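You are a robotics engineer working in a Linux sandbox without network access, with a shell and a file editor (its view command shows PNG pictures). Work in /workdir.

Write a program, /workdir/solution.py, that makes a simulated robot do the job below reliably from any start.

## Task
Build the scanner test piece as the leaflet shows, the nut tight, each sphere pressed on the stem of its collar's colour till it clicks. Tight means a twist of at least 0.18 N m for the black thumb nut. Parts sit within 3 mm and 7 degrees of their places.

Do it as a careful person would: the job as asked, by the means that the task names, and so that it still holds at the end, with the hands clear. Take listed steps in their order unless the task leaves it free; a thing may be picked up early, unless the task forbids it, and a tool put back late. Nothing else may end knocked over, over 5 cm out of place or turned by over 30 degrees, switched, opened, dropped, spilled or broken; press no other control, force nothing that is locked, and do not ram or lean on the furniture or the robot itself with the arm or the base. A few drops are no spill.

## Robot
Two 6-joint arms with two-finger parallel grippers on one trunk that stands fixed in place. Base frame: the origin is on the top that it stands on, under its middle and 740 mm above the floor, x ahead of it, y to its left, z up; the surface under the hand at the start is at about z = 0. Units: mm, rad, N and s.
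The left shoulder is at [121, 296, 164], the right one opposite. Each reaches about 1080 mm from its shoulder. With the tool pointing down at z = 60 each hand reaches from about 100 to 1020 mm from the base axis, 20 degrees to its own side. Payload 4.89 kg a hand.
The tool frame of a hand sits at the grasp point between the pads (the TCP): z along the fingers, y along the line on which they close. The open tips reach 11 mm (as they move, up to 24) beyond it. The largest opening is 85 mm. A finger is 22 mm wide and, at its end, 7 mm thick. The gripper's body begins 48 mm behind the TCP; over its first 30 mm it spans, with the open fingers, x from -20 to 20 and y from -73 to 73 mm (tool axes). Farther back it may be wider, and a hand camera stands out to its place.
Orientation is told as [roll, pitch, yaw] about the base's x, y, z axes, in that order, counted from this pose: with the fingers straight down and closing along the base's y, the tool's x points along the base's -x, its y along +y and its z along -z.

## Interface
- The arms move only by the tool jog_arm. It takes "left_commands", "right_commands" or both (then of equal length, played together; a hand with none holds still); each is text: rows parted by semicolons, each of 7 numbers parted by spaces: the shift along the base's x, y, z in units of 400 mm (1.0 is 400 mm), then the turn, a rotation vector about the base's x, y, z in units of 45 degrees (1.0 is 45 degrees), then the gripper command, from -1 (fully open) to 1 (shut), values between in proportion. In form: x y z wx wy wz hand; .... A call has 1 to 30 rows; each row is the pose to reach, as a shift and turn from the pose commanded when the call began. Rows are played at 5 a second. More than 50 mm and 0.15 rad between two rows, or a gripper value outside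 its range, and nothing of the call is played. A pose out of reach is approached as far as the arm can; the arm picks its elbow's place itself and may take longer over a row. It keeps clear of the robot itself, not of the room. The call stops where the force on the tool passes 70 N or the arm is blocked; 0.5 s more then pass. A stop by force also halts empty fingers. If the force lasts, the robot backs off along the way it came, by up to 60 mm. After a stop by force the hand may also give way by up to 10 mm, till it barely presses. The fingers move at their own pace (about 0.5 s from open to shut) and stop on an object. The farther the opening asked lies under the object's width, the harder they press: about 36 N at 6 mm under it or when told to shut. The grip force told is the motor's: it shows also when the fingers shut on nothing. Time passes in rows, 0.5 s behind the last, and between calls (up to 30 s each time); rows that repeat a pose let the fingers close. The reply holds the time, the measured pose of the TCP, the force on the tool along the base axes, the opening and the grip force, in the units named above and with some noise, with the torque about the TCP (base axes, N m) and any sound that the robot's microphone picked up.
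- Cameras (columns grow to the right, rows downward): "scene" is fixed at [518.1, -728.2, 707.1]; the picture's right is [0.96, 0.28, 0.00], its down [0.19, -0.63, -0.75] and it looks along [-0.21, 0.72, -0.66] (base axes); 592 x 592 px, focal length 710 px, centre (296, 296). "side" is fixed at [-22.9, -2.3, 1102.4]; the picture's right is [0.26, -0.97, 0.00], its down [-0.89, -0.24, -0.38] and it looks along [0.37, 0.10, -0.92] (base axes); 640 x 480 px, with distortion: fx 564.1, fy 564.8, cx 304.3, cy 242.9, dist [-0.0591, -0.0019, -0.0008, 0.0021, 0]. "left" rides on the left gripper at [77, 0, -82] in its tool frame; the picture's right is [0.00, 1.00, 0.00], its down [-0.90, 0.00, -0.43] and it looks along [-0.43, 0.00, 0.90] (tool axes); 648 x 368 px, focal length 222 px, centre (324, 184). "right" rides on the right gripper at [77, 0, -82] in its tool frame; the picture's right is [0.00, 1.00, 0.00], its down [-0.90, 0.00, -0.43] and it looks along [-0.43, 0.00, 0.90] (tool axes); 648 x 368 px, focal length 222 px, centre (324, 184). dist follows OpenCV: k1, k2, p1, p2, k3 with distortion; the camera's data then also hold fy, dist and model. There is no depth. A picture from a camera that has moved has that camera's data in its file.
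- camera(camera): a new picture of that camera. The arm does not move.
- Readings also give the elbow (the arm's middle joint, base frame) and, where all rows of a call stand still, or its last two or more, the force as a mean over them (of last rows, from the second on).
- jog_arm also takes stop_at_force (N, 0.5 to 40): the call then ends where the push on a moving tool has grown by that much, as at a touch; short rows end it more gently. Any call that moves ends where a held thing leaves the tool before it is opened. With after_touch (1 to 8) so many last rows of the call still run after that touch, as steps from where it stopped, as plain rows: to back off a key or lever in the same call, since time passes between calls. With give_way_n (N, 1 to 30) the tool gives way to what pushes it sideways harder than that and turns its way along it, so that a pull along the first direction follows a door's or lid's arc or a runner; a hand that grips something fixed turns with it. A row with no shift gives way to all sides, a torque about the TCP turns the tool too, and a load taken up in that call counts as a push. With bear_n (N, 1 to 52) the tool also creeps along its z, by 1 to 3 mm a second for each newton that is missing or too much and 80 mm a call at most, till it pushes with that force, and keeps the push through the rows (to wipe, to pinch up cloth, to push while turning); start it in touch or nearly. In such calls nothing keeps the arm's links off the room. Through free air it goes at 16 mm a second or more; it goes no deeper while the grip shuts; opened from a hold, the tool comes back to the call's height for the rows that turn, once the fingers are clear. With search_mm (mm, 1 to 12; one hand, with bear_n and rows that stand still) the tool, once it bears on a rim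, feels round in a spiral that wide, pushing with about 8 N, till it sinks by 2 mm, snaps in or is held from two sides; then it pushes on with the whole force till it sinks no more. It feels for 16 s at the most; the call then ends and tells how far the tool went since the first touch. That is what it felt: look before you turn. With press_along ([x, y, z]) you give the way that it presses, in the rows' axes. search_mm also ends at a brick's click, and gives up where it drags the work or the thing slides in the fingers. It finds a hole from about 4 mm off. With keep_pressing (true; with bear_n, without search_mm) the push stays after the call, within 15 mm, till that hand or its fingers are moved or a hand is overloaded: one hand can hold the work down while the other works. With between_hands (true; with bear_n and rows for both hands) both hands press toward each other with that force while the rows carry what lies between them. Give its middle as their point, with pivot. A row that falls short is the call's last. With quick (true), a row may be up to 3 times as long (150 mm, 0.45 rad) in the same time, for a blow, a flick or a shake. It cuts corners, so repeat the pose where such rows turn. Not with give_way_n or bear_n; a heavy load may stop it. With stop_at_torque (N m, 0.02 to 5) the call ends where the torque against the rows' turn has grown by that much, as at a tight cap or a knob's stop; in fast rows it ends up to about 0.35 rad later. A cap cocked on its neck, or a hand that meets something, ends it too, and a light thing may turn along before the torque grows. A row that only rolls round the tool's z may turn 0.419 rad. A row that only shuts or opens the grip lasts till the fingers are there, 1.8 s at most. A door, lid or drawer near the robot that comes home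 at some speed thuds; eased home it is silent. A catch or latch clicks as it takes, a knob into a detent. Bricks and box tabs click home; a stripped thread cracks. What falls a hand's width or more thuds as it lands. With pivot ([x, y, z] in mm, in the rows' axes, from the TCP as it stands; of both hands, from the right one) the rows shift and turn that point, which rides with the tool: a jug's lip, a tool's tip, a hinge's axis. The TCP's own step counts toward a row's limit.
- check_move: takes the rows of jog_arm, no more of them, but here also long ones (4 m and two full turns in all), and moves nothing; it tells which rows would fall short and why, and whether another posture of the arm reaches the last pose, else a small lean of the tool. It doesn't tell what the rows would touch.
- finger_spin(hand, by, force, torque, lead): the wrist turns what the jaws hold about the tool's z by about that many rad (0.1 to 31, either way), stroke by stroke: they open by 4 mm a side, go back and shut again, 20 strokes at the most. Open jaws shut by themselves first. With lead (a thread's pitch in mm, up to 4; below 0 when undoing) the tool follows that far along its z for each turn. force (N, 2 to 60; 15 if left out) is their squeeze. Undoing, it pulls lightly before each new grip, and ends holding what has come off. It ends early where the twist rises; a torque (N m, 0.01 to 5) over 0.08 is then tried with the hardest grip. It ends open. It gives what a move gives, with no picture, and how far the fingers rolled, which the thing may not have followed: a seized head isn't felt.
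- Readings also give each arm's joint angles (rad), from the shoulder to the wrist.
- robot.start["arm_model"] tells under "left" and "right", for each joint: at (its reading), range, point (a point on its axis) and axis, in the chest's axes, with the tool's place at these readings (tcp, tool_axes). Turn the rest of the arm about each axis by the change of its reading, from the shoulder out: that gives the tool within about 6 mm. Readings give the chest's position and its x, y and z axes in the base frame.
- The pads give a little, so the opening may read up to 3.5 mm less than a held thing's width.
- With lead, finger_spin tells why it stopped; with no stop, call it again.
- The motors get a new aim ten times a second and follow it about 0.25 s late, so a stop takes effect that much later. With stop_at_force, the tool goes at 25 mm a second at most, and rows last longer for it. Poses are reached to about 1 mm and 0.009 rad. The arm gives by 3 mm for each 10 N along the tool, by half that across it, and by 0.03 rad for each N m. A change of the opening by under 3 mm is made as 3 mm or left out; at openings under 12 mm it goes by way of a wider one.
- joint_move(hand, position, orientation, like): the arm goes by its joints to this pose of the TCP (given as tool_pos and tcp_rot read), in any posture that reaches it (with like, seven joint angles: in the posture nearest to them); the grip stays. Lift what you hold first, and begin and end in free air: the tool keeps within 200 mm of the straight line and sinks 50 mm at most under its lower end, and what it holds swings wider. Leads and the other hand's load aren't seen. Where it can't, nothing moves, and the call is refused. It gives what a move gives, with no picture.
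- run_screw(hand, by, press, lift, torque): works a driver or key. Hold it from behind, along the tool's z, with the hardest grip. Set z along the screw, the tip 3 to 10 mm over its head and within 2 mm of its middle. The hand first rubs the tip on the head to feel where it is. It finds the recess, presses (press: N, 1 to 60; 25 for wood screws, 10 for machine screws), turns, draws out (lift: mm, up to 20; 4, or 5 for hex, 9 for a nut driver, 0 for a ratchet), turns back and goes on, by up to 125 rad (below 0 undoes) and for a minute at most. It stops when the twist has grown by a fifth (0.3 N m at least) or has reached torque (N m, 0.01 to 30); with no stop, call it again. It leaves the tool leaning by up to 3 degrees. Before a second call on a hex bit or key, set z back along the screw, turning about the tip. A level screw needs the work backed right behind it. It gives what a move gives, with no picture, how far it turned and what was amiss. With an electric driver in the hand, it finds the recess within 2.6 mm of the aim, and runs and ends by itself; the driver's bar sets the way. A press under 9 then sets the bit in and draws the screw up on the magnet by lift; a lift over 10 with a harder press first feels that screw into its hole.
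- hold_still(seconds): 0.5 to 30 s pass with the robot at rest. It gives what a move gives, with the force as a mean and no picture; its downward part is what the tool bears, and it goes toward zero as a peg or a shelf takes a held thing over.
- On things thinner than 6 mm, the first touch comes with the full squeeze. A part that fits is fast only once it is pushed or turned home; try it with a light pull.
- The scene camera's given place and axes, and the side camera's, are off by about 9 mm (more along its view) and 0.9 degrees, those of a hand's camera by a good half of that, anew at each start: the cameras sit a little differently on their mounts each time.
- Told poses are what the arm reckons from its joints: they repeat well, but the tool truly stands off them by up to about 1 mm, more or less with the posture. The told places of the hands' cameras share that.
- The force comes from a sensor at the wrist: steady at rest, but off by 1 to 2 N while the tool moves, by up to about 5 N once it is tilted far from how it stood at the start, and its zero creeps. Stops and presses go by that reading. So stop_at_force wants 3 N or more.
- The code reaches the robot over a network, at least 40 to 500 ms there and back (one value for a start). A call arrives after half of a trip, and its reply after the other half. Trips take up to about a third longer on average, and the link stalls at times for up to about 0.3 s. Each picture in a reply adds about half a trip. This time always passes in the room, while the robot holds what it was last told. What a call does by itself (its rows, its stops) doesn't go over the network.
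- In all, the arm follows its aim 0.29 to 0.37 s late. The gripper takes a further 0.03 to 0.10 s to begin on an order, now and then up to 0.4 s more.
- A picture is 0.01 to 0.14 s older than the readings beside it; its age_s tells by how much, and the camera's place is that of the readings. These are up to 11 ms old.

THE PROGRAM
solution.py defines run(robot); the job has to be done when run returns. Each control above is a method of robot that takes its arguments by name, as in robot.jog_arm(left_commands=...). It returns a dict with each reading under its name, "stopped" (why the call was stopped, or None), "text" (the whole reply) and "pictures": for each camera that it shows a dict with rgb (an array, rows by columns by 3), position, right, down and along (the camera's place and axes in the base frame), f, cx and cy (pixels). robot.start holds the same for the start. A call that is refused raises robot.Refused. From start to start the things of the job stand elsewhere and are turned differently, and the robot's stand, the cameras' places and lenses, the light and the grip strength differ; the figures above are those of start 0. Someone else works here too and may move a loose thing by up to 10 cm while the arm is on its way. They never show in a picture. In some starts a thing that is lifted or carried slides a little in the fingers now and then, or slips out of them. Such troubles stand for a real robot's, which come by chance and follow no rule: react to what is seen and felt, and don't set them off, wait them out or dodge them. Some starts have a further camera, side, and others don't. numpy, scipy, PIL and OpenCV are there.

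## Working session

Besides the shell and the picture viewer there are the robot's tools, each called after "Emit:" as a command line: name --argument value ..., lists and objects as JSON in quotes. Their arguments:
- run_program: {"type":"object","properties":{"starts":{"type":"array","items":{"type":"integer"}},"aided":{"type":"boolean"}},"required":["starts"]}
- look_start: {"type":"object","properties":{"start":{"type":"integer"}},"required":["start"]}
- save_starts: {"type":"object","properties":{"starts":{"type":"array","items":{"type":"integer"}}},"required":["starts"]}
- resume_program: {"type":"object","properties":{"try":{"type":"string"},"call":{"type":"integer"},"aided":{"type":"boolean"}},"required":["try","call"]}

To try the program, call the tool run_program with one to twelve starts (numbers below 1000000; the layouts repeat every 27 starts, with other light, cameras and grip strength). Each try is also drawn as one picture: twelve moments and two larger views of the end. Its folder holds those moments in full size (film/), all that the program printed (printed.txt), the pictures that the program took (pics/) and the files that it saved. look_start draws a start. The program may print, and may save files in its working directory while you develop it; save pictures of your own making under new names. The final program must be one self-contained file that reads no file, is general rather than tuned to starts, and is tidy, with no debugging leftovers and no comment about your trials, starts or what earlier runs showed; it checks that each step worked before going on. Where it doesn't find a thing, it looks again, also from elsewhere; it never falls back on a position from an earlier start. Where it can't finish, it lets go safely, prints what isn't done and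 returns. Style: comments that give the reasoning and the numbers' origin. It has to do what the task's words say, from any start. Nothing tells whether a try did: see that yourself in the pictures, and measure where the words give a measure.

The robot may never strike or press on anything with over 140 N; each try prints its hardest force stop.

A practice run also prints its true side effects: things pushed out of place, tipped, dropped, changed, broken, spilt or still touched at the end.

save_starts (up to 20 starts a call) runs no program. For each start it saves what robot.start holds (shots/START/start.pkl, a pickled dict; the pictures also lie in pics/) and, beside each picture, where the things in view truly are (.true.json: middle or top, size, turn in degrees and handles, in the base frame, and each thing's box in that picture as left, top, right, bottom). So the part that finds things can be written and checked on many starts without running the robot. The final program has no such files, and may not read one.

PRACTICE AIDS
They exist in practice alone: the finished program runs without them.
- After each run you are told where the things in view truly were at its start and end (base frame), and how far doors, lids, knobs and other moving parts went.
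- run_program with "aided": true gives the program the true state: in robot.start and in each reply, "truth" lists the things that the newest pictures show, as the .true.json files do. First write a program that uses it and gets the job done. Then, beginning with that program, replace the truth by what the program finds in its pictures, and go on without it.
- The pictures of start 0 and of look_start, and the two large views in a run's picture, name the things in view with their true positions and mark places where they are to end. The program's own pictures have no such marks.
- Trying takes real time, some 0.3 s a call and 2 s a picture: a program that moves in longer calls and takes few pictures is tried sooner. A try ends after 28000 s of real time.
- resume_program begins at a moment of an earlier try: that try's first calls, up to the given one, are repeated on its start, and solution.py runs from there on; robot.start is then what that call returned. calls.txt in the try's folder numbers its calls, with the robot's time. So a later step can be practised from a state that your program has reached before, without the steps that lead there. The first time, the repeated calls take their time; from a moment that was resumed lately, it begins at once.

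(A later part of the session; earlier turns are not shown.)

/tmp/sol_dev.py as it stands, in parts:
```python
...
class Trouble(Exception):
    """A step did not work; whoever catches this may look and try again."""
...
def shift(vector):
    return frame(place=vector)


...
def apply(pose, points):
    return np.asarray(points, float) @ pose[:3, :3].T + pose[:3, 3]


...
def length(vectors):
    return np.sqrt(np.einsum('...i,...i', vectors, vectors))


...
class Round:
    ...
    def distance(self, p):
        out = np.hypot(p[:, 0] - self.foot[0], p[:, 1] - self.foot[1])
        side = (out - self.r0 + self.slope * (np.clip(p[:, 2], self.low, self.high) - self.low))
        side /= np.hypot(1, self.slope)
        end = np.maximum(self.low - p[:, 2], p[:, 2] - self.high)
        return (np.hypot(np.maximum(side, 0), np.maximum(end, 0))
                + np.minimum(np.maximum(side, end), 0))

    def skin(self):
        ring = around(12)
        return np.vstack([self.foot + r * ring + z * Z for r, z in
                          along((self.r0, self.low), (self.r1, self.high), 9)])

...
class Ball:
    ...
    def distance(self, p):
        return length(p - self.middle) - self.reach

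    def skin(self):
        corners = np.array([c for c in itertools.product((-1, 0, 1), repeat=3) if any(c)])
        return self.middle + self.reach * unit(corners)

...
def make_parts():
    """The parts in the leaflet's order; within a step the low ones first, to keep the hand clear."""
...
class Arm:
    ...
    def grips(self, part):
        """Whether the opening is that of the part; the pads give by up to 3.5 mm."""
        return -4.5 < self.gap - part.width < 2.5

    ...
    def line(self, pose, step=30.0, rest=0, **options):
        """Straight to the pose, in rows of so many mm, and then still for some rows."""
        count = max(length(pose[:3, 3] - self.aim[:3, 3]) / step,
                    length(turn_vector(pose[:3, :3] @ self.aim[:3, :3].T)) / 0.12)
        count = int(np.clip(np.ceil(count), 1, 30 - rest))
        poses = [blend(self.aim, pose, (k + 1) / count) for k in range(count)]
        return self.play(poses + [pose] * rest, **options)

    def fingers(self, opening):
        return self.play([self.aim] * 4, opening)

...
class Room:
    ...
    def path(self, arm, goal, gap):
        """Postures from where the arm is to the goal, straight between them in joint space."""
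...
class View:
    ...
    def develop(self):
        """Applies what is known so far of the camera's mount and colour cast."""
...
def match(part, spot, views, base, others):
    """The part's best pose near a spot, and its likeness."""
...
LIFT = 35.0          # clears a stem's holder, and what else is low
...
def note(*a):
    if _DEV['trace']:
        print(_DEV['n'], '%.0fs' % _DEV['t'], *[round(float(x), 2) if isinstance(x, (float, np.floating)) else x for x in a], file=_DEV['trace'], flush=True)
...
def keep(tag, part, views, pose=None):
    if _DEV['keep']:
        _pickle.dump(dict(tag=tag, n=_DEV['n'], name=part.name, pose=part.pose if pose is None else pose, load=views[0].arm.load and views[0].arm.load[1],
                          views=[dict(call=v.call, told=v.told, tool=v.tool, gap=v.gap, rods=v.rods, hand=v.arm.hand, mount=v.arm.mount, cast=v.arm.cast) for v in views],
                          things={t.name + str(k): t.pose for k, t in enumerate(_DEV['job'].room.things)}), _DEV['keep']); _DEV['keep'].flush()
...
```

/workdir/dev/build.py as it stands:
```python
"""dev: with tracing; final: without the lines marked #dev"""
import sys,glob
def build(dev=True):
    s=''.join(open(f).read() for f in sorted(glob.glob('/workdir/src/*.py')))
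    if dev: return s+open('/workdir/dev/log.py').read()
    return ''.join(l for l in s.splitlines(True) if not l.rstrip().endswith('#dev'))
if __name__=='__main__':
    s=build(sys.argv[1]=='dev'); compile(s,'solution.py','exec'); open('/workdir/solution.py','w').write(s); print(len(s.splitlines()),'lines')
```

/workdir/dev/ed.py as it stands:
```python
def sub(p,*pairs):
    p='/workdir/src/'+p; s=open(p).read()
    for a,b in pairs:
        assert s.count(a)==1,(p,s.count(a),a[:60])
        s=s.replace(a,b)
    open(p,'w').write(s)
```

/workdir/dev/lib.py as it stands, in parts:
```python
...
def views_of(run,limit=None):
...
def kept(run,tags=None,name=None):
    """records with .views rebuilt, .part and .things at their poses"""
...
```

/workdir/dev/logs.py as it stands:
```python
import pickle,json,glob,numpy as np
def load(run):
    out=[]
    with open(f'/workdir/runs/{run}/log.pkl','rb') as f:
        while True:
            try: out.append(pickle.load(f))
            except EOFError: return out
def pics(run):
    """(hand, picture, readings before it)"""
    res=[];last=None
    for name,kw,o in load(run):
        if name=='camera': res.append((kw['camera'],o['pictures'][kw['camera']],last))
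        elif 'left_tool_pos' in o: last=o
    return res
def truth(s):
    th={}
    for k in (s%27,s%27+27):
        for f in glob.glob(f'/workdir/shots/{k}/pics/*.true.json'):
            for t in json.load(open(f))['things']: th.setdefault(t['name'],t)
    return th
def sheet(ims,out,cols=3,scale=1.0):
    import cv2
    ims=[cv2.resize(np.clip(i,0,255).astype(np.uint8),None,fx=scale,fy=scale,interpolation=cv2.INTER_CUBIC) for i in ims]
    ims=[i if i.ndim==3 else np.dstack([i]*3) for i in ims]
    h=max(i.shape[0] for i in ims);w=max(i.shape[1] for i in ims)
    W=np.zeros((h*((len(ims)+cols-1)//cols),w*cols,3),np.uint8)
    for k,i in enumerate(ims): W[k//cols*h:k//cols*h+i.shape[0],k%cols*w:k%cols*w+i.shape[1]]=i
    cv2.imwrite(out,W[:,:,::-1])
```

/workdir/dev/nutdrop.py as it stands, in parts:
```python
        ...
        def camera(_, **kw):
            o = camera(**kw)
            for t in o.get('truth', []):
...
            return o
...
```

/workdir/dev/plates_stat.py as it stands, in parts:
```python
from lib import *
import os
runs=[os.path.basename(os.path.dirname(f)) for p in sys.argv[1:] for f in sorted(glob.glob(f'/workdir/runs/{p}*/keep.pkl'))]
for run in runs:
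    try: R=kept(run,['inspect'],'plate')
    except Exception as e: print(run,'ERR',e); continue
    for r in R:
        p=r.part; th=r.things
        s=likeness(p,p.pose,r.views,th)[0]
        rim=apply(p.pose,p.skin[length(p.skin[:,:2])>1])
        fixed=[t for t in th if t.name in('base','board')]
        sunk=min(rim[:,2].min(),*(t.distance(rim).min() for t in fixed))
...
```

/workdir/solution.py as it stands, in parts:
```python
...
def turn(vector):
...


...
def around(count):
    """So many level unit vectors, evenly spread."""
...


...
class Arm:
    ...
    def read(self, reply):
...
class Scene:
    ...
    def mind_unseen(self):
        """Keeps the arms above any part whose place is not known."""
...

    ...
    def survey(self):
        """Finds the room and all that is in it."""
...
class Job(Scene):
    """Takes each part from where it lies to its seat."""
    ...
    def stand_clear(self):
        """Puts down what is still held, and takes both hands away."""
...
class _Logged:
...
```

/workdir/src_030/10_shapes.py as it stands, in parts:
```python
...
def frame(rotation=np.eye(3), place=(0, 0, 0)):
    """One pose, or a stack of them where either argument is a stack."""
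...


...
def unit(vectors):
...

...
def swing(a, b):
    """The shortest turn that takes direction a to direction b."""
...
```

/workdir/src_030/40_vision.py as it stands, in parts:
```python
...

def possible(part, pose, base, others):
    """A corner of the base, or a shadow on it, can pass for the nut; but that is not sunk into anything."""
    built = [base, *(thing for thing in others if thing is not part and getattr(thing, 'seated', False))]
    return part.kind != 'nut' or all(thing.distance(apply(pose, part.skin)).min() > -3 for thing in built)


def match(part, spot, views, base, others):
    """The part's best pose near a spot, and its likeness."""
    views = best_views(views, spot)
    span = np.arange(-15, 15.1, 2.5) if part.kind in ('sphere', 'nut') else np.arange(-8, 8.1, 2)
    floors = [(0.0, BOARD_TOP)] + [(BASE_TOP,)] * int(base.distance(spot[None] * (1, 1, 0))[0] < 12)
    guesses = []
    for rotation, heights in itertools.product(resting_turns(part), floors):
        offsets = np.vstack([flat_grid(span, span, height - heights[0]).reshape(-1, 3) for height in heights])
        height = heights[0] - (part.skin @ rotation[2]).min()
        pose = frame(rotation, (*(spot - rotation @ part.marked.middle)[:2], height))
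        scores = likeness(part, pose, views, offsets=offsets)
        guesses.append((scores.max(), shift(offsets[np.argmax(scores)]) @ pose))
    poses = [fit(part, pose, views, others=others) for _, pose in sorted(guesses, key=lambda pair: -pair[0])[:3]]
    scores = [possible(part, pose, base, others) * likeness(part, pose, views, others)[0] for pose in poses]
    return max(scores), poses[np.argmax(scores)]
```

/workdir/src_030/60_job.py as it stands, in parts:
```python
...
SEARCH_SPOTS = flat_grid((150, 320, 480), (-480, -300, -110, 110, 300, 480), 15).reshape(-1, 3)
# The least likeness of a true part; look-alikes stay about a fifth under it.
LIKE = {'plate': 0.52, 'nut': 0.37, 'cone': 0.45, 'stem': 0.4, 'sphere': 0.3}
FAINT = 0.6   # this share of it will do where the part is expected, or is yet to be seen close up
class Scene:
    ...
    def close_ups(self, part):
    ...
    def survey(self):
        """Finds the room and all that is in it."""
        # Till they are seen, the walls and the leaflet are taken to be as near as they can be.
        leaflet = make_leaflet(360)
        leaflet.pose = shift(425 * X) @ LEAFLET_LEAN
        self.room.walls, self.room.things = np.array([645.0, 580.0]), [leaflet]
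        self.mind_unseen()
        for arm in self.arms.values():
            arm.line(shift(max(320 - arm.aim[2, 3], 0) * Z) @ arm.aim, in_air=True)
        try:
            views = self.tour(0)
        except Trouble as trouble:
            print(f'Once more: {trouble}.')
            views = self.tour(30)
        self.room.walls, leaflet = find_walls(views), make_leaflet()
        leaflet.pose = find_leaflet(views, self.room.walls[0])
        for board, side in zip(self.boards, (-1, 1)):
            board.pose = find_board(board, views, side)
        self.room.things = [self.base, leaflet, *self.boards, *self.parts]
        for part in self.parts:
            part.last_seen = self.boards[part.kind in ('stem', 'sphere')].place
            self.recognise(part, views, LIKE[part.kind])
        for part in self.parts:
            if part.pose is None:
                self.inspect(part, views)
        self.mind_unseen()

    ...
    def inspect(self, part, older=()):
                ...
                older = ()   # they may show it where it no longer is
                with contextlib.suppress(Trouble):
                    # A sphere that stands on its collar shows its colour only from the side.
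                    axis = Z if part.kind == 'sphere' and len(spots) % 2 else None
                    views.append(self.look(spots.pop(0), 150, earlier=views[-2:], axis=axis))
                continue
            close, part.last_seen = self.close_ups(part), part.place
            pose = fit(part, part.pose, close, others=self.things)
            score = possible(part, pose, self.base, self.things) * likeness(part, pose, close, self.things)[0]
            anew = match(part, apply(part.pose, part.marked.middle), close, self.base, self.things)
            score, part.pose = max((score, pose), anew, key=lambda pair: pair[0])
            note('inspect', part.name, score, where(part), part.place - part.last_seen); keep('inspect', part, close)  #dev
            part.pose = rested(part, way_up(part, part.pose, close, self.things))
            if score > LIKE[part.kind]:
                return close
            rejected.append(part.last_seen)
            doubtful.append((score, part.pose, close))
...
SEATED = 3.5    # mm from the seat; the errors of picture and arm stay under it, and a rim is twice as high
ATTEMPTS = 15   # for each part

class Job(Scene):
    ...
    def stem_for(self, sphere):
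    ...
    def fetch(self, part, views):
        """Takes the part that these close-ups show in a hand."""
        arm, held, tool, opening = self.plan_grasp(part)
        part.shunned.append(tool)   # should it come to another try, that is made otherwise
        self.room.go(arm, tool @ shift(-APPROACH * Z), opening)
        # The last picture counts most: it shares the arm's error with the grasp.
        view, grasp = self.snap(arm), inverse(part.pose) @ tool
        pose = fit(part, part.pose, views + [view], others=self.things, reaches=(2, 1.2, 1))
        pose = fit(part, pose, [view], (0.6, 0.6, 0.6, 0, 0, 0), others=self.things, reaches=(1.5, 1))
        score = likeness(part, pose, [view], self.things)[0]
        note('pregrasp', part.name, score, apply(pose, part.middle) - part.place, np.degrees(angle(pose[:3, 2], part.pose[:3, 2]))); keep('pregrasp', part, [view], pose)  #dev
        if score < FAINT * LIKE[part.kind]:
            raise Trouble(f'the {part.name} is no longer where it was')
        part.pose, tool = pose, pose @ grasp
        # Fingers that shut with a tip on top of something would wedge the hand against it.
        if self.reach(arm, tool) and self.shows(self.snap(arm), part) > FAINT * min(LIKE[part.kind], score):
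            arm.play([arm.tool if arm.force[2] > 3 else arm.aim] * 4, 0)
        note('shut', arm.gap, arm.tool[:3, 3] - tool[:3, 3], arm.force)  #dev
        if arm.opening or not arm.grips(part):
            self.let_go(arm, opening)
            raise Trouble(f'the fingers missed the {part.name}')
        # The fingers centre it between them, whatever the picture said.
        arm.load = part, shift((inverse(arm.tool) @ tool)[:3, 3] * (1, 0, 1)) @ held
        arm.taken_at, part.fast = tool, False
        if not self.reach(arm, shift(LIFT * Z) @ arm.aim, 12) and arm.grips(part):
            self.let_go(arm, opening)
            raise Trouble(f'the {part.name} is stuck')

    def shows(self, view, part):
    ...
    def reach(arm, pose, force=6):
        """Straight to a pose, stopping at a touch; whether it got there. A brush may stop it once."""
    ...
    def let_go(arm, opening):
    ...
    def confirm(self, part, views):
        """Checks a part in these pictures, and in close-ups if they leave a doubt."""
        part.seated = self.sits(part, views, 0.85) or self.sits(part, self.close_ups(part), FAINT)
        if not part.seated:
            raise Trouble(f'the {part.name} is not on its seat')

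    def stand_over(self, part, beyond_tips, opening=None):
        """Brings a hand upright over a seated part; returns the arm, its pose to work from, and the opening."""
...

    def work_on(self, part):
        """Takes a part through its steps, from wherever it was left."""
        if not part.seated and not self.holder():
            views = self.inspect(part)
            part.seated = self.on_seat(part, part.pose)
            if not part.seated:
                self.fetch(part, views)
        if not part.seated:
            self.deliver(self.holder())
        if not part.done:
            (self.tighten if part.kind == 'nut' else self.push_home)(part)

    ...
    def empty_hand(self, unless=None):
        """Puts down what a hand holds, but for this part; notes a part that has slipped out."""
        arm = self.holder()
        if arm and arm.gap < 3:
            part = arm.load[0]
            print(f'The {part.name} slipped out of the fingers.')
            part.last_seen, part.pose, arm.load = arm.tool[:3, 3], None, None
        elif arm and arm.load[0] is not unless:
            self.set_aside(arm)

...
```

View /workdir/v/a.png

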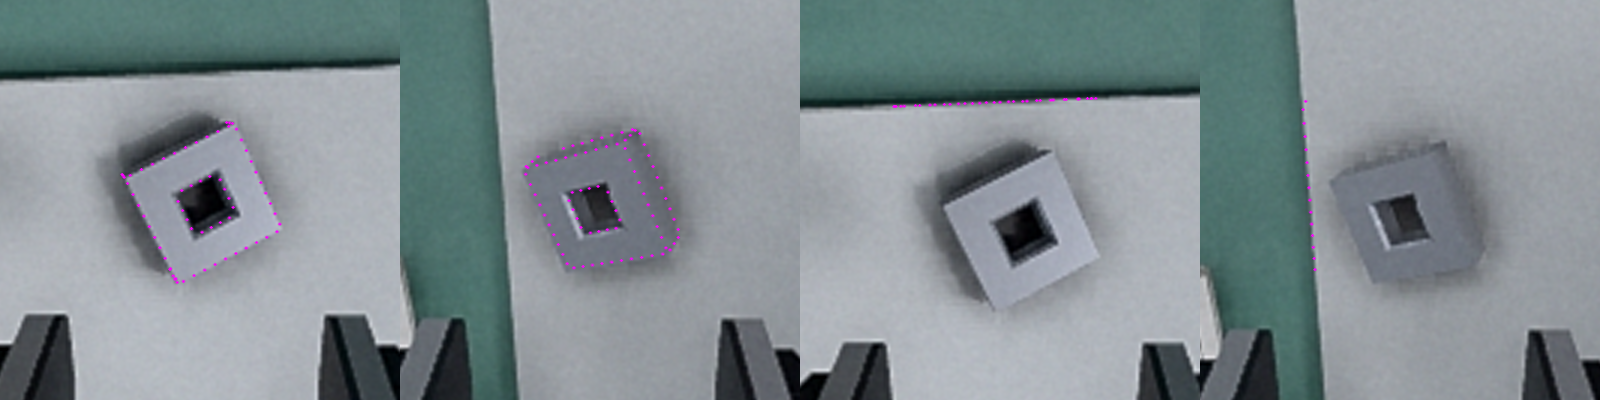

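```bash
cd /workdir/dev && cat ed.py && python3 - <<'E'
from ed import sub
sub('40_vision.py',
('''def possible(part, pose, base, others):
    """A corner of the base, or a shadow on it, can pass for the nut; but that is not sunk into anything."""
    built = [base, *(thing for thing in others if thing is not part and getattr(thing, 'seated', False))]
    return part.kind != 'nut' or all(thing.distance(apply(pose, part.skin)).min() > -3 for thing in built)
''','''def possible(part, pose, others):
    """From 0 to 1. A board's edge can pass for a plate and the base's for the nut, but only if sunk into them."""
    if part.kind not in ('plate', 'nut'):
        return 1.0
    rim = apply(pose, part.skin[length(part.skin[:, :2]) > 1])   # the post may be in the middle
    firm = [thing for thing in others if thing is not part and getattr(thing, 'seated', thing.name != 'leaflet')]
    least = min(rim[:, 2].min(), *(thing.distance(rim).min() for thing in firm))
    return np.interp(least, (-5, -3), (0, 1))   # true poses are measured up to 3 mm too low
'''),
('possible(part, pose, base, others) * likeness','possible(part, pose, others) * likeness'))
sub('60_job.py',
('possible(part, pose, self.base, self.things)','possible(part, pose, self.things)'),
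('''        if not self.reach(arm, shift(LIFT * Z) @ arm.aim, 12) and arm.grips(part):
            self.let_go(arm, opening)
            raise Trouble(f'the {part.name} is stuck')
''','''        lifted = self.reach(arm, shift(LIFT * Z) @ arm.aim, 12) and arm.grips(part)
        if not lifted and arm.gap > EMPTY:
            # It is stuck, or has slid till it hangs by a thinner place: it goes back where it was.
            arm.line(tool, step=3, stop_at_force=4)
            self.let_go(arm, opening)
            raise Trouble(f'the {part.name} did not come up well')
'''),
("if arm and arm.gap < 3:","if arm and arm.gap <= EMPTY:"),
("ATTEMPTS = 15 ","EMPTY = 3.0     # mm; fingers that are shut this far hold nothing, as no part has a place so thin\nATTEMPTS = 15 "))
E
sed -i 's/s=likeness(p,p.pose,r.views,th)\[0\]/s=likeness(p,p.pose,r.views,th)[0]*possible(p,p.pose,th)/' plates_stat.py
(timeout 500 python3 plates_stat.py 031 027 > /tmp/ps1.txt &  timeout 500 python3 plates_stat.py 028 > /tmp/ps2.txt; wait); cat /tmp/ps1.txt /tmp/ps2.txt > /tmp/ps.txt; python3 - <<'E'
import re,numpy as np
T=[];F={}
for l in open('/tmp/ps.txt'):
    w=l.split(); T.append(float(w[3]))
    for n,s in re.findall(r"'(\w+) ([\d.]+)'",l): F.setdefault((n,w[1]),[]).append(float(s))
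print(np.sort(T)[:30])
for k,v in F.items(): print(k,np.sort(v)[::-1][:8])
E
```

```text
def sub(p,*pairs):
    p='/workdir/src/'+p; s=open(p).read()
    for a,b in pairs:
        assert s.count(a)==1,(p,s.count(a),a[:60])
        s=s.replace(a,b)
    open(p,'w').write(s)
[0.   0.   0.   0.   0.04 0.05 0.08 0.09 0.12 0.18 0.22 0.48 0.48 0.52
 0.53 0.54 0.55 0.55 0.55 0.55 0.56 0.56 0.56 0.57 0.57 0.58 0.58 0.58
 0.58 0.58]
('mediu', 'large') [0.48 0.36 0.36 0.35 0.35 0.33 0.33 0.32]
('small', 'large') [0.31 0.31 0.3  0.28 0.28 0.27 0.27 0.25]
('large', 'medium') [0.52 0.5  0.5  0.47 0.47 0.45 0.43 0.43]
('small', 'medium') [0.4  0.39 0.36 0.35 0.35 0.34 0.32 0.31]
('large', 'small') [0.41 0.34 0.32 0.3  0.28 0.28 0.27 0.27]
('mediu', 'small') [0.45 0.43 0.42 0.42 0.42 0.41 0.41 0.41]
```

```bash
cd /workdir/dev && cat > plates_survey.py <<'E'
from lib import *
import os
runs=[os.path.basename(os.path.dirname(f)) for p in sys.argv[1:] for f in sorted(glob.glob(f'/workdir/runs/{p}*/keep.pkl'))]
for run in runs:
    R=kept(run,['inspect'])
    arms,V=views_of(run,16)
    for r in R:
        for v in r.views: arms[v.arm.hand].mount,arms[v.arm.hand].cast=v.arm.mount,v.arm.cast
    for v in V: v.develop()
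    r=R[0]; th=r.things; P=[t for t in th if getattr(t,'kind',None)=='plate']
    fixed=[t for t in th if not hasattr(t,'kind')]
    out=[]
    for p in P:
        out.append('on '+p.name[:1]+':')
        for q in make_parts()[:3]:
            out.append(f'{match(q,p.place,V,r.base,fixed)[0]:.2f}')
    print(run,*out,flush=True)
E
(timeout 550 python3 plates_survey.py 031 027 > /tmp/ps1.txt &  timeout 550 python3 plates_survey.py 028 > /tmp/ps2.txt; wait); cat /tmp/ps1.txt /tmp/ps2.txt
```

```text
031_start133 on l: 0.54 0.09 0.20 on m: 0.47 0.65 0.29 on s: 0.29 0.28 0.66
031_start134 on l: 0.71 0.28 0.36 on m: 0.44 0.57 0.27 on s: 0.43 0.42 0.62
031_start135 on l: 0.71 0.31 0.23 on m: 0.36 0.65 0.19 on s: 0.32 0.44 0.77
031_start136 on l: 0.59 0.22 0.27 on m: 0.38 0.64 0.33 on s: 0.27 0.39 0.62
031_start137 on l: 0.57 0.26 0.21 on m: 0.46 0.70 0.35 on s: 0.23 0.49 0.60
031_start138 on l: 0.67 0.30 0.28 on m: 0.45 0.60 0.28 on s: 0.30 0.38 0.77
031_start139 on l: 0.60 0.25 0.27 on m: 0.45 0.61 0.12 on s: 0.33 0.40 0.75
031_start140 on l: 0.66 0.29 0.23 on m: 0.28 0.74 0.32 on s: 0.21 0.33 0.63
031_start141 on l: 0.71 0.32 0.36 on m: 0.45 0.64 0.31 on s: 0.28 0.45 0.62
031_start142 on l: 0.68 0.31 0.29 on m: 0.45 0.57 0.26 on s: 0.24 0.45 0.59
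031_start143 on l: 0.69 0.34 0.27 on m: 0.55 0.65 0.31 on s: 0.42 0.39 0.60
031_start144 on l: 0.44 0.14 0.14 on m: 0.40 0.66 0.30 on s: 0.37 0.41 0.59
027_start111 on l: 0.76 0.32 0.27 on m: 0.47 0.66 0.25 on s: 0.15 0.37 0.78
027_start114 on l: 0.72 0.34 0.38 on m: 0.51 0.66 0.34 on s: 0.24 0.45 0.63
027_start117 on l: 0.54 0.23 0.23 on m: 0.42 0.70 0.28 on s: 0.36 0.43 0.64
027_start118 on l: 0.69 0.32 0.13 on m: 0.46 0.56 0.27 on s: 0.34 0.39 0.66
027_start119 on l: 0.63 0.30 0.23 on m: 0.34 0.70 0.24 on s: 0.20 0.40 0.68
027_start120 on l: 0.65 0.29 0.22 on m: 0.46 0.61 0.16 on s: 0.30 0.35 0.71
028_start121 on l: 0.53 0.27 0.15 on m: 0.41 0.76 0.32 on s: 0.32 0.45 0.62
028_start122 on l: 0.74 0.47 0.35 on m: 0.40 0.63 0.12 on s: 0.30 0.48 0.66
028_start123 on l: 0.66 0.31 0.34 on m: 0.44 0.67 0.31 on s: 0.32 0.42 0.66
028_start124 on l: 0.65 0.26 0.23 on m: 0.38 0.79 0.37 on s: 0.17 0.47 0.57
028_start125 on l: 0.58 0.29 0.22 on m: 0.46 0.59 0.28 on s: 0.27 0.34 0.69
028_start126 on l: 0.60 0.29 0.22 on m: 0.49 0.66 0.31 on s: 0.27 0.38 0.58
028_start127 on l: 0.66 0.32 0.24 on m: 0.39 0.70 0.43 on s: 0.31 0.40 0.69
028_start128 on l: 0.62 0.27 0.24 on m: 0.49 0.61 0.29 on s: 0.34 0.43 0.60
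028_start129 on l: 0.59 0.23 0.22 on m: 0.51 0.58 0.27 on s: 0.31 0.32 0.66
028_start130 on l: 0.61 0.37 0.25 on m: 0.42 0.70 0.34 on s: 0.30 0.42 0.75
028_start131 on l: 0.71 0.35 0.38 on m: 0.39 0.65 0.38 on s: 0.26 0.33 0.56
028_start132 on l: 0.61 0.29 0.27 on m: 0.38 0.71 0.33 on s: 0.20 0.40 0.67
```

```bash
cd /workdir/dev && python3 - <<'E'
from ed import sub
sub('60_job.py',
('''        for part in self.parts:
            part.last_seen = self.boards''','''        # A plate's shape fits a smaller plate better than a larger one, so the small ones are claimed first.
        for part in sorted(self.parts, key=lambda part: part.width if part.kind == 'plate' else np.inf):
            part.last_seen = self.boards'''),
("'plate': 0.52,","'plate': 0.47,"),
("# The least likeness of a true part; look-alikes stay about a fifth under it.","# The least likeness of a true part in a poor light; look-alikes stay under it."))
E
cd .. && python3 dev/build.py dev && python3 -c "import ast;ast.parse(open('solution.py').read())" && cat dev/build.py
```

```text
2065 lines
"""dev: with tracing; final: without the lines marked #dev"""
import sys,glob
def build(dev=True):
    s=''.join(open(f).read() for f in sorted(glob.glob('/workdir/src/*.py')))
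    if dev: return s+open('/workdir/dev/log.py').read()
    return ''.join(l for l in s.splitlines(True) if not l.rstrip().endswith('#dev'))
if __name__=='__main__':
    s=build(sys.argv[1]=='dev'); compile(s,'solution.py','exec'); open('/workdir/solution.py','w').write(s); print(len(s.splitlines()),'lines')
```

Emit:
run_program --starts '[144,138,145,146]'

```text
start 144: the program ran to its end; ended at 777 s after 331 calls; force stops 0; side effects: none; picture: runs/032_start144/film.png
truly, at the start (base frame, mm): test piece base middle [270.0, 84.0, 35.0], turned 164.0 degrees; red stem middle [306.0, 428.0, 35.0], turned -119.0 degrees; yellow stem middle [399.0, 421.0, 44.0], turned -90.0 degrees; green stem middle [399.0, 259.0, 53.0], turned -90.0 degrees; blue stem middle [399.0, 367.0, 62.0], turned -90.0 degrees; large step plate middle [352.0, -297.0, 13.0], turned -109.0 degrees; medium step plate middle [194.0, -304.0, 13.0], turned 13.0 degrees; small step plate middle [375.0, -136.0, 13.0], turned -134.0 degrees; gauge cone middle [196.0, -215.0, 30.0], turned -59.0 degrees; red collar sphere middle [535.0, 302.0, 12.0], turned 80.0 degrees; yellow collar sphere middle [383.0, 477.0, 14.0], turned 26.0 degrees; green collar sphere middle [347.0, 371.0, 24.0], turned -159.0 degrees; blue collar sphere middle [279.0, 271.0, 32.0], turned 8.0 degrees; black thumb nut middle [277.0, -345.0, 17.0], turned -135.0 degrees; test piece leaflet middle [569.0, 23.0, 133.0], turned -92.0 degrees; sphere parts board middle [314.0, 340.0, 12.0], turned -90.0 degrees
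truly, at the end (base frame, mm): test piece base middle [269.0, 84.0, 35.0], turned 163.0 degrees; red stem middle [185.0, 166.0, 50.0], turned 164.0 degrees; yellow stem middle [386.0, 106.0, 59.0], turned -136.0 degrees; green stem middle [154.0, 61.0, 68.0], turned -136.0 degrees; blue stem middle [355.0, 1.0, 77.0], turned -151.0 degrees; large step plate middle [303.0, 73.0, 28.0], turned -17.0 degrees; medium step plate middle [303.0, 73.0, 38.0], turned 73.0 degrees; small step plate middle [303.0, 74.0, 48.0], turned -106.0 degrees; gauge cone middle [223.0, 97.0, 45.0], turned -105.0 degrees; red collar sphere middle [185.0, 166.0, 86.0], turned -146.0 degrees; yellow collar sphere middle [386.0, 106.0, 107.0], turned 77.0 degrees; green collar sphere middle [154.0, 61.0, 127.0], turned 60.0 degrees; blue collar sphere middle [355.0, 1.0, 148.0], turned 36.0 degrees; black thumb nut middle [303.0, 74.0, 61.0], turned 123.0 degrees; sphere parts board middle [314.0, 340.0, 12.0], turned -90.0 degrees; gauge parts board middle [307.0, -255.0, 4.0], turned -86.0 degrees
The test piece is built.

start 138: the program ran to its end; ended at 1381 s after 533 calls; force stops 0; side effects: none; picture: runs/032_start138/film.png
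truly, at the start (base frame, mm): test piece base middle [252.0, 30.0, 35.0], turned -25.0 degrees; red stem middle [227.0, 207.0, 35.0], turned -51.0 degrees; yellow stem middle [349.0, 371.0, 44.0], turned -90.0 degrees; green stem middle [349.0, 209.0, 53.0], turned -90.0 degrees; blue stem middle [349.0, 317.0, 62.0], turned -90.0 degrees; large step plate middle [255.0, -343.0, 13.0], turned -10.0 degrees; medium step plate middle [263.0, -232.0, 13.0], turned -112.0 degrees; small step plate middle [364.0, -360.0, 11.0], turned 60.0 degrees; gauge cone middle [181.0, -337.0, 30.0], turned 168.0 degrees; red collar sphere middle [147.0, 225.0, 20.0], turned 85.0 degrees; yellow collar sphere middle [517.0, 334.0, 14.0], turned -35.0 degrees; green collar sphere middle [280.0, 385.0, 24.0], turned -98.0 degrees; blue collar sphere middle [191.0, 536.0, 18.0], turned -4.0 degrees; black thumb nut middle [184.0, -150.0, 17.0], turned -134.0 degrees; test piece leaflet middle [526.0, -2.0, 133.0], turned -91.0 degrees; sphere parts board middle [264.0, 290.0, 12.0], turned -90.0 degrees
truly, at the end (base frame, mm): test piece base middle [251.0, 29.0, 35.0], turned -25.0 degrees; red stem middle [324.0, -64.0, 50.0], turned -92.0 degrees; yellow stem middle [133.0, 23.0, 59.0], turned -175.0 degrees; green stem middle [370.0, 36.0, 68.0], turned -115.0 degrees; blue stem middle [179.0, 123.0, 77.0], turned -130.0 degrees; large step plate middle [220.0, 44.0, 28.0], turned 156.0 degrees; medium step plate middle [220.0, 44.0, 38.0], turned -114.0 degrees; small step plate middle [220.0, 44.0, 48.0], turned 156.0 degrees; gauge cone middle [295.0, 10.0, 45.0], turned -135.0 degrees; red collar sphere middle [324.0, -64.0, 86.0], turned 48.0 degrees; yellow collar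 sphere middle [133.0, 23.0, 107.0], turned 153.0 degrees; green collar sphere middle [370.0, 36.0, 127.0], turned 77.0 degrees; blue collar sphere middle [179.0, 123.0, 148.0], turned -36.0 degrees; black thumb nut middle [220.0, 44.0, 61.0], turned -140.0 degrees; sphere parts board middle [264.0, 290.0, 12.0], turned -90.0 degrees; gauge parts board middle [235.0, -246.0, 4.0], turned -87.0 degrees
Once more: the blue sphere is not on its seat.
Once more: the blue sphere did not click.
Once more: the blue sphere did not click.
Once more: the blue sphere did not click.
Once more: the blue sphere did not click.
Once more: the blue sphere did not click.
Once more: the blue sphere did not click.
Once more: the blue sphere did not click.
Once more: the blue sphere did not click.
Once more: the blue sphere did not click.
Once more: the blue sphere did not click.
Once more: the blue sphere did not click.
Once more: the blue sphere did not click.
Once more: the blue sphere did not click.
Once more: the blue sphere did not click.
Stopped: the blue sphere could not be fitted. Not done: blue sphere.

start 145: the program ran to its end; ended at 786 s after 335 calls; force stops 0; side effects: none; picture: runs/032_start145/film.png
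truly, at the start (base frame, mm): test piece base middle [303.0, 6.0, 35.0], turned -155.0 degrees; red stem middle [254.0, 165.0, 35.0], turned -107.0 degrees; yellow stem middle [439.0, 356.0, 44.0], turned -90.0 degrees; green stem middle [439.0, 194.0, 53.0], turned -90.0 degrees; blue stem middle [439.0, 302.0, 62.0], turned -90.0 degrees; large step plate middle [468.0, -329.0, 13.0], turned -165.0 degrees; medium step plate middle [273.0, -299.0, 13.0], turned -80.0 degrees; small step plate middle [453.0, -193.0, 13.0], turned 46.0 degrees; gauge cone middle [231.0, -386.0, 30.0], turned -166.0 degrees; red collar sphere middle [233.0, 378.0, 20.0], turned -150.0 degrees; yellow collar sphere middle [413.0, 298.0, 22.0], turned -31.0 degrees; green collar sphere middle [500.0, 361.0, 16.0], turned -96.0 degrees; blue collar sphere middle [251.0, 263.0, 32.0], turned -35.0 degrees; black thumb nut middle [351.0, -310.0, 17.0], turned -111.0 degrees; test piece leaflet middle [616.0, 87.0, 133.0], turned -90.0 degrees; sphere parts board middle [354.0, 275.0, 12.0], turned -90.0 degrees
truly, at the end (base frame, mm): test piece base middle [302.0, 6.0, 35.0], turned -155.0 degrees; red stem middle [184.0, 12.0, 50.0], turned -127.0 degrees; yellow stem middle [375.0, 100.0, 59.0], turned -126.0 degrees; green stem middle [230.0, -88.0, 68.0], turned -140.0 degrees; blue stem middle [421.0, 0.0, 77.0], turned -134.0 degrees; large step plate middle [334.0, 21.0, 28.0], turned -66.0 degrees; medium step plate middle [334.0, 21.0, 38.0], turned 24.0 degrees; small step plate middle [334.0, 21.0, 48.0], turned -155.0 degrees; gauge cone middle [259.0, -14.0, 45.0], turned -95.0 degrees; red collar sphere middle [184.0, 12.0, 86.0], turned 58.0 degrees; yellow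 collar sphere middle [375.0, 100.0, 107.0], turned -88.0 degrees; green collar sphere middle [230.0, -88.0, 127.0], turned 36.0 degrees; blue collar sphere middle [421.0, 0.0, 148.0], turned -10.0 degrees; black thumb nut middle [334.0, 21.0, 61.0], turned -85.0 degrees; gauge parts board middle [356.0, -296.0, 4.0], turned -95.0 degrees; sphere parts board middle [354.0, 275.0, 12.0], turned -90.0 degrees
Once more: the right arm was held up: stopped in row 5 (right hand): the held thing left the tool; the commanded pose is now the measured one.
The small step plate slipped out of the fingers.
The test piece is built.

start 146: the program ran to its end; ended at 768 s after 314 calls; force stops 0; side effects: none; picture: runs/032_start146/film.png
truly, at the start (base frame, mm): test piece base middle [220.0, -42.0, 35.0], turned 7.0 degrees; red stem middle [328.0, 156.0, 35.0], turned 49.0 degrees; yellow stem middle [389.0, 318.0, 44.0], turned -86.0 degrees; green stem middle [399.0, 156.0, 53.0], turned -86.0 degrees; blue stem middle [392.0, 264.0, 62.0], turned -86.0 degrees; large step plate middle [412.0, -366.0, 13.0], turned 147.0 degrees; medium step plate middle [280.0, -405.0, 13.0], turned 72.0 degrees; small step plate middle [429.0, -259.0, 10.0], turned 29.0 degrees; gauge cone middle [217.0, -426.0, 30.0], turned 6.0 degrees; red collar sphere middle [264.0, 324.0, 20.0], turned 117.0 degrees; yellow collar sphere middle [332.0, 326.0, 22.0], turned -135.0 degrees; green collar sphere middle [189.0, 328.0, 24.0], turned 152.0 degrees; blue collar sphere middle [272.0, 94.0, 20.0], turned -169.0 degrees; black thumb nut middle [304.0, -242.0, 17.0], turned 167.0 degrees; test piece leaflet middle [570.0, -25.0, 133.0], turned -90.0 degrees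; gauge parts board middle [296.0, -306.0, 4.0], turned -80.0 degrees
truly, at the end (base frame, mm): test piece base middle [219.0, -43.0, 35.0], turned 7.0 degrees; red stem middle [330.0, -84.0, 50.0], turned 26.0 degrees; yellow stem middle [122.0, -110.0, 59.0], turned -155.0 degrees; green stem middle [317.0, 25.0, 68.0], turned -109.0 degrees; blue stem middle [108.0, -1.0, 77.0], turned -109.0 degrees; large step plate middle [185.0, -47.0, 28.0], turned -173.0 degrees; medium step plate middle [185.0, -47.0, 38.0], turned -173.0 degrees; small step plate middle [185.0, -47.0, 48.0], turned 97.0 degrees; gauge cone middle [267.0, -37.0, 45.0], turned -77.0 degrees; red collar sphere middle [330.0, -84.0, 86.0], turned 62.0 degrees; yellow collar sphere middle [122.0, -110.0, 107.0], turned 35.0 degrees; green collar sphere middle [317.0, 25.0, 127.0], turned 77.0 degrees; blue collar sphere middle [108.0, -1.0, 148.0], turned 148.0 degrees; black thumb nut middle [185.0, -47.0, 61.0], turned 178.0 degrees; gauge parts board middle [296.0, -306.0, 4.0], turned -80.0 degrees; sphere parts board middle [309.0, 232.0, 12.0], turned -86.0 degrees
The test piece is built.
```

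```bash
cd /workdir && n=$(grep -n "inspect blue sphere" runs/032_start138/trace.txt | head -1 | cut -d: -f1); sed -n "$n,+48p" runs/032_start138/trace.txt | cut -c1-220; grep -c "heard" runs/032_start138/trace.txt; grep "heard" runs/032_start138/trace.txt
```

```text
319 894s inspect blue sphere 0.7 [191.2 536.2  18.3] tilt 64.8 [0.02 0.18 0.11]
319 894s hold blue sphere left True 5.23 pitch 75 across 3.0 depth 8.0 open 54 lean 20
322 901s pregrasp blue sphere 0.63 [0.02 0.08 0.02] 0.48
324 905s shows blue sphere 0.54 [ 0.2  -0.01  0.08]
325 908s shut 39.6 [-0.17  0.06 -0.08] [ 1.1 -0.1 -0.5]
328 916s in hand blue sphere 0.45 [0.03 0.07 0.07] [-0.39 -2.37  2.54] [0.45 0.31]
328 916s stem False 0.67 [ 0.95  0.53 -0.13]
330 921s lower 5 [ 0.12 -0.27  7.72] [-0.1 -0.7  1.5]
332 924s lower 5 [ 0.12 -0.27  7.72] [-0.3 -0.4  1.5]
334 927s lower 7 [ 0.22 -0.37  7.72] [ 0.  -0.5  0.9]
336 930s lower 9 [ 0.32 -0.37  7.32] [ 0.   0.4 -0.4]
338 949s search [-0.48  0.43  1.92] [ 0.8 -1.2  8.7]
339 951s heard: snap
339 951s lower 5 [-0.28 -0.47  1.32] [ 0.5 -2.3 -1.9]
343 956s set blue sphere 1 0.52 [1.37 1.68 0.47] 4.62
345 960s base_in [0 2 3 4 5 6 7] [ 0.65  0.27 -0.06] [0.01 0.03 0.08] 0.14
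347 966s base_in [2 3 4 5 6 7 8] [-0.52  0.05 -0.23] [0.01 0.03 0.06] 0.11
349 971s base_in [0 1 2 3 4 5 6 7 8] [ 0.49 -0.69 -0.14] [-0.   -0.    0.03] 0.09
349 971s set thumb nut 3 0.37 [ 0.06  0.11 -0.25] 0.83
349 971s set cone 3 0.74 [ 0.14  0.27 -0.7 ] 0.16
349 971s set red stem 3 0.72 [ 0.13 -0.01  0.07] 1.7
349 971s set yellow stem 3 0.68 [-0.49  0.21  0.05] 1.02
349 971s set green stem 3 0.66 [ 0.55  0.04 -0.24] 0.55
349 971s set blue stem 3 0.58 [ 0.91  2.33 -0.54] 2.61
349 971s set red sphere 3 0.53 [ 0.26 -0.09 -0.24] 0.34
349 971s set yellow sphere 3 0.58 [-0.36  0.05 -0.01] 1.33
349 971s set green sphere 3 0.47 [0.35 0.14 0.35] 1.21
349 971s set blue sphere 3 0.12 [ 0.26 -0.08  0.31] 1.25
353 978s set blue sphere 2 0.54 [2.93 4.42 0.17] 1.89
353 978s TROUBLE the blue sphere is not on its seat
357 984s inspect blue sphere 0.55 [182.  128.1 147.4] tilt 1.6 [ 3.27  5.35 -0.16]
357 984s hold blue sphere left True 2.22 pitch 30 across 0.0 depth 14.0 open 54 lean 29
359 989s pregrasp blue sphere 0.48 [ 0.17 -0.24  0.11] 0.74
361 993s shows blue sphere 0.54 [-0.15 -0.05  0.03]
362 996s shut 39.6 [-0.24  0.36  0.13] [ 0.6 -0.1 -0.6]
365 1000s in hand blue sphere 0.55 [ 0.03  0.12 -0.17] [ 0.1   0.15 -0.06] [0.55 0.55]
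365 1000s base_in [0 2 3 5 6] [ 0.35  0.02 -0.13] [-0.01 -0.02 -0.01] 0.09
365 1000s stem True 0.38 [-0.68 -0.13 -0.  ]
367 1005s lower 5 [0.53 0.18 0.29] [ 0.4 -0.5  1.6]
368 1008s press 16 [178.3 118.  158.8] [-0.6  0.3  2.4] 0
369 1011s press 24 [178.1 117.9 158.8] [-0.1 -0.2  2.2] 0
373 1017s set blue sphere 1 0.51 [-0.2  -0.16  0.48] 0.79
375 1022s base_in [0 1 4 5] [-0.33 -0.09  0.07] [-0.   -0.   -0.02] 0.08
377 1031s press 18 [179.8 122.4 195.3] [1.1 0.1 1.8] 0
378 1034s press 26 [181.4 121.6 194.6] [ 0.6  0.7 26. ] 0
379 1037s press 36 [182.8 120.4 194.7] [ 1.2  0.5 36.1] 0
383 1042s set blue sphere 1 0.28 [-0.25  0.92  0.77] 0.93
383 1042s TROUBLE the blue sphere did not click
385 1045s base_in [0 1 5] [-0.    0.65 -0.07] [-0.    0.    0.01] 0.04
4
266 769s heard: snap
288 822s heard: snap
311 879s heard: snap
339 951s heard: snap
```

```bash
cd /workdir/dev && sed -n 1,95p ../src/10_shapes.py && python3 - <<'E'
from ed import sub
sub('60_job.py',
('''    def work_on(self, part):
''','''    def straighten(self, sphere):
        """Under its ball a tall stem can stay leaning in its socket; this swings both upright about its foot."""
        arm, tool, opening = self.stand_over(sphere, -9)
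        foot = (self.base.pose @ self.stem_for(sphere).seat)[:3, 3]
        upright = shift(foot) @ frame(swing(unit(sphere.place - foot), Z)) @ shift(-foot)
        if self.reach(arm, tool):
            arm.fingers(0)
            arm.line(upright @ arm.aim, step=2, rest=2, stop_at_force=8)
            note('straighten', arm.tool[:3, 3] - tool[:3, 3], arm.force, arm.gap)  #dev
            sphere.pose = self.base.pose @ sphere.seat
        self.let_go(arm, opening)
        self.confirm(sphere, self.close_ups(sphere))

    def work_on(self, part):
'''),
('''            if not part.seated:
                self.fetch(part, views)
''','''            off = length(part.place - apply(self.base.pose @ part.seat, part.middle))
            if not part.seated and part.kind == 'sphere' and part.fast and off < LEANING:
                self.straighten(part)
            elif not part.seated:
                self.fetch(part, views)
'''),
("EMPTY = 3.0 ","LEANING = 10.0  # mm; a stem has under 3 degrees of play in its socket, which moves its ball by less than this\nEMPTY = 3.0 "))
E
cd .. && python3 dev/build.py dev; cat dev/nutdrop.py | head -40
```

```text
"""Builds the scanner test piece: step plates, thumb nut, cone, stems, spheres.

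The hand cameras are calibrated on the white dots of the base, and every part
is found by fitting its known shape to the edges in several pictures. A planner
with a model of both arms and the room then picks a grip that suits the part's
place as well as its seat; a part that lies too awkwardly for that is first
carried or pushed into the open. Each part is measured again in the fingers just
before it is set in, and looked at when the hand has let go and at the end.

Units are mm, rad and N. A pose is a 4 x 4 matrix in the robot's base frame.
"""
import collections
import contextlib
import functools
import itertools
import re

import cv2
import numpy as np
from scipy.optimize import least_squares
from scipy.spatial.transform import Rotation


class Trouble(Exception):
    """A step did not work; whoever catches this may look and try again."""


class Awkward(Trouble):
    """A part is held so that it has to be put down and taken anew."""


# ------------------------------------------------------------------- poses

X, Y, Z = np.eye(3)
DOWN = np.diag([-1.0, 1.0, -1.0])   # tool axes at roll, pitch and yaw 0


def turn(vector):
    return Rotation.from_rotvec(np.array(vector, float)).as_matrix()


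def turn_vector(matrix):
    return Rotation.from_matrix(matrix).as_rotvec()


def frame(rotation=np.eye(3), place=(0, 0, 0)):
    """One pose, or a stack of them where either argument is a stack."""
    rotation, place = np.asarray(rotation, float), np.asarray(place, float)
    pose = np.zeros(np.broadcast_shapes(rotation.shape[:-2], place.shape[:-1]) + (4, 4))
    pose[..., :3, :3], pose[..., :3, 3], pose[..., 3, 3] = rotation, place, 1
    return pose


def shift(vector):
    return frame(place=vector)


def level(x, y, z=0.0, yaw=0.0):
    return frame(turn(yaw * Z), (x, y, z))


def inverse(pose):
    return np.linalg.inv(pose)


def apply(pose, points):
    return np.asarray(points, float) @ pose[:3, :3].T + pose[:3, 3]


def carried(poses, points):
    """The points at each pose of a stack."""
    return points @ poses[:, :3, :3].transpose(0, 2, 1) + poses[:, None, :3, 3]


def length(vectors):
    return np.sqrt(np.einsum('...i,...i', vectors, vectors))


def unit(vectors):
    return vectors / np.maximum(length(vectors), 1e-9)[..., None]


def angle(a, b):
    return np.arccos(np.clip(np.sum(unit(a) * unit(b), -1), -1, 1))


def swing(a, b):
    """The shortest turn that takes direction a to direction b."""
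    axis = np.cross(a, b)
    if length(axis) < 1e-6:
        axis = np.cross(a, X if abs(a[0]) < 0.9 else Y)
    return turn(unit(axis) * angle(a, b))


def around(count):
2082 lines

# ---- fault injection, development only: the nut falls on the base
_D = []
_hover = Job.hover
def hover(s, arm):
    part = arm.load[0]
    if part.kind == 'nut' and len(_D) < 3 and abs(arm.load[1][2, 2] + 1) < 0.4:
        _D.append(1)
        rng = np.random.default_rng(int(abs(s.base.pose[0, 3])) + 7 * len(_D))
        for _ in range(30):
            spot = level(rng.uniform(15, 100), rng.uniform(-55, 55), BASE_TOP + rng.choice([22, 45, 70]))
            if rng.random() < 0.3: spot = level(-rng.uniform(0, 100), rng.uniform(-60, 60), BASE_TOP + 70)
            _, tool, _ = Stances(s.room, arm, part, spun(part, s.base.pose @ spot), arm.load[1], 20).best()
            if tool is not None: break
        if tool is None: return _hover(s, arm)
        s.room.go(arm, shift(15 * Z) @ tool); arm.line(tool)
        note('TEST drop', spot[:3, 3])
        arm.play([arm.aim] * 5, part.width + 25); arm.play([shift(30 * Z) @ arm.aim] * 4, 0)
        raise Trouble('TEST drop')
    return _hover(s, arm)
Job.hover = hover
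_next = Job.next_part
def next_part(s, attempts):
    part = _next(s, attempts)
    if part.kind == 'cone': raise Trouble('TEST over')
    return part
Job.next_part = next_part
_snap = Scene.snap
def snap(s, arm):
    camera = s.robot.camera
    class R:
        def camera(_, **kw):
            o = camera(**kw)
            for t in o.get('truth', []):
                if _D and 'nut' in t.get('name', '') and t.get('centre') != _DEV.get('nut'):
                    _DEV['nut'] = t.get('centre'); note('TRUE nut', t.get('centre'), t.get('tilt'))
            return o
    robot, s.robot = s.robot, R()
    try: return _snap(s, arm)
    finally: s.robot = robot
```

Emit:
run_program --starts '[138]'

```text
start 138: the program ran to its end; ended at 937 s after 345 calls; force stops 0; side effects: none; picture: runs/033_start138/film.png
truly, at the start (base frame, mm): test piece base middle [252.0, 30.0, 35.0], turned -25.0 degrees; red stem middle [227.0, 207.0, 35.0], turned -51.0 degrees; yellow stem middle [349.0, 371.0, 44.0], turned -90.0 degrees; green stem middle [349.0, 209.0, 53.0], turned -90.0 degrees; blue stem middle [349.0, 317.0, 62.0], turned -90.0 degrees; large step plate middle [255.0, -343.0, 13.0], turned -10.0 degrees; medium step plate middle [263.0, -232.0, 13.0], turned -112.0 degrees; small step plate middle [364.0, -360.0, 11.0], turned 60.0 degrees; gauge cone middle [181.0, -337.0, 30.0], turned 168.0 degrees; red collar sphere middle [147.0, 225.0, 20.0], turned 85.0 degrees; yellow collar sphere middle [517.0, 334.0, 14.0], turned -35.0 degrees; green collar sphere middle [280.0, 385.0, 24.0], turned -98.0 degrees; blue collar sphere middle [191.0, 536.0, 18.0], turned -4.0 degrees; black thumb nut middle [184.0, -150.0, 17.0], turned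 -134.0 degrees; test piece leaflet middle [526.0, -2.0, 133.0], turned -91.0 degrees; sphere parts board middle [264.0, 290.0, 12.0], turned -90.0 degrees
truly, at the end (base frame, mm): test piece base middle [251.0, 29.0, 35.0], turned -24.0 degrees; red stem middle [323.0, -64.0, 50.0], turned -77.0 degrees; yellow stem middle [132.0, 23.0, 59.0], turned -174.0 degrees; green stem middle [370.0, 36.0, 68.0], turned -114.0 degrees; blue stem middle [178.0, 123.0, 77.0], turned -144.0 degrees; large step plate middle [219.0, 44.0, 28.0], turned 155.0 degrees; medium step plate middle [219.0, 44.0, 38.0], turned -114.0 degrees; small step plate middle [219.0, 44.0, 48.0], turned 155.0 degrees; gauge cone middle [295.0, 10.0, 45.0], turned -142.0 degrees; red collar sphere middle [323.0, -64.0, 86.0], turned 44.0 degrees; yellow collar sphere middle [132.0, 23.0, 107.0], turned -176.0 degrees; green collar sphere middle [370.0, 36.0, 127.0], turned 77.0 degrees; blue collar sphere middle [178.0, 123.0, 148.0], turned -48.0 degrees; black thumb nut middle [219.0, 44.0, 61.0], turned -142.0 degrees; sphere parts board middle [264.0, 290.0, 12.0], turned -90.0 degrees; gauge parts board middle [235.0, -246.0, 4.0], turned -87.0 degrees
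Once more: the small step plate cannot be set in as it is held.
The small step plate slipped out of the fingers.
The test piece is built.
```

```bash
cd /workdir && cat > dev/lean.py <<'E'

# ---- fault injection, development only: on the finished piece, a ball is left leaning
def run(robot):
    robot = _Logged(robot)
    job = Job(robot)
    job.recognise = lambda *a, **k: None
    job.inspect = lambda *a, **k: None
    job.survey()
    del job.recognise, job.inspect
    for part in job.parts:
        part.pose, part.seated, part.fast = job.base.pose @ part.seat, True, True
    job.mind_unseen()
    def truth(tag):
        o = robot.camera(camera='scene')
        print(tag, [(t['name'], t.get('centre') or t.get('middle'), t.get('tilt')) for t in o['truth'] if 'blue' in t['name'] or 'green coll' in t['name']])
    truth('first')
    for k, way in enumerate(around(5)):
        ball = job.parts[-1 if k != 2 else -2]
        arm, tool, opening = job.stand_over(ball, -9)
        foot = (job.base.pose @ job.stem_for(ball).seat)[:3, 3]
        job.reach(arm, tool); arm.fingers(0)
        arm.line(shift(foot) @ frame(turn(np.radians(4) * way)) @ shift(-foot) @ arm.aim, step=2, rest=2, stop_at_force=8)
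        note('TEST lean', arm.force)
        job.let_go(arm, opening)
        truth('leant')
        job.build()
        truth('after')
    job.stand_clear()
E
python3 dev/build.py dev && cat dev/lean.py >> solution.py; tail -3 runs/033_start138/calls.txt
```

```text
2082 lines
343 931.5 s jog_arm
344 932.0 s camera
345 936.6 s jog_arm
```

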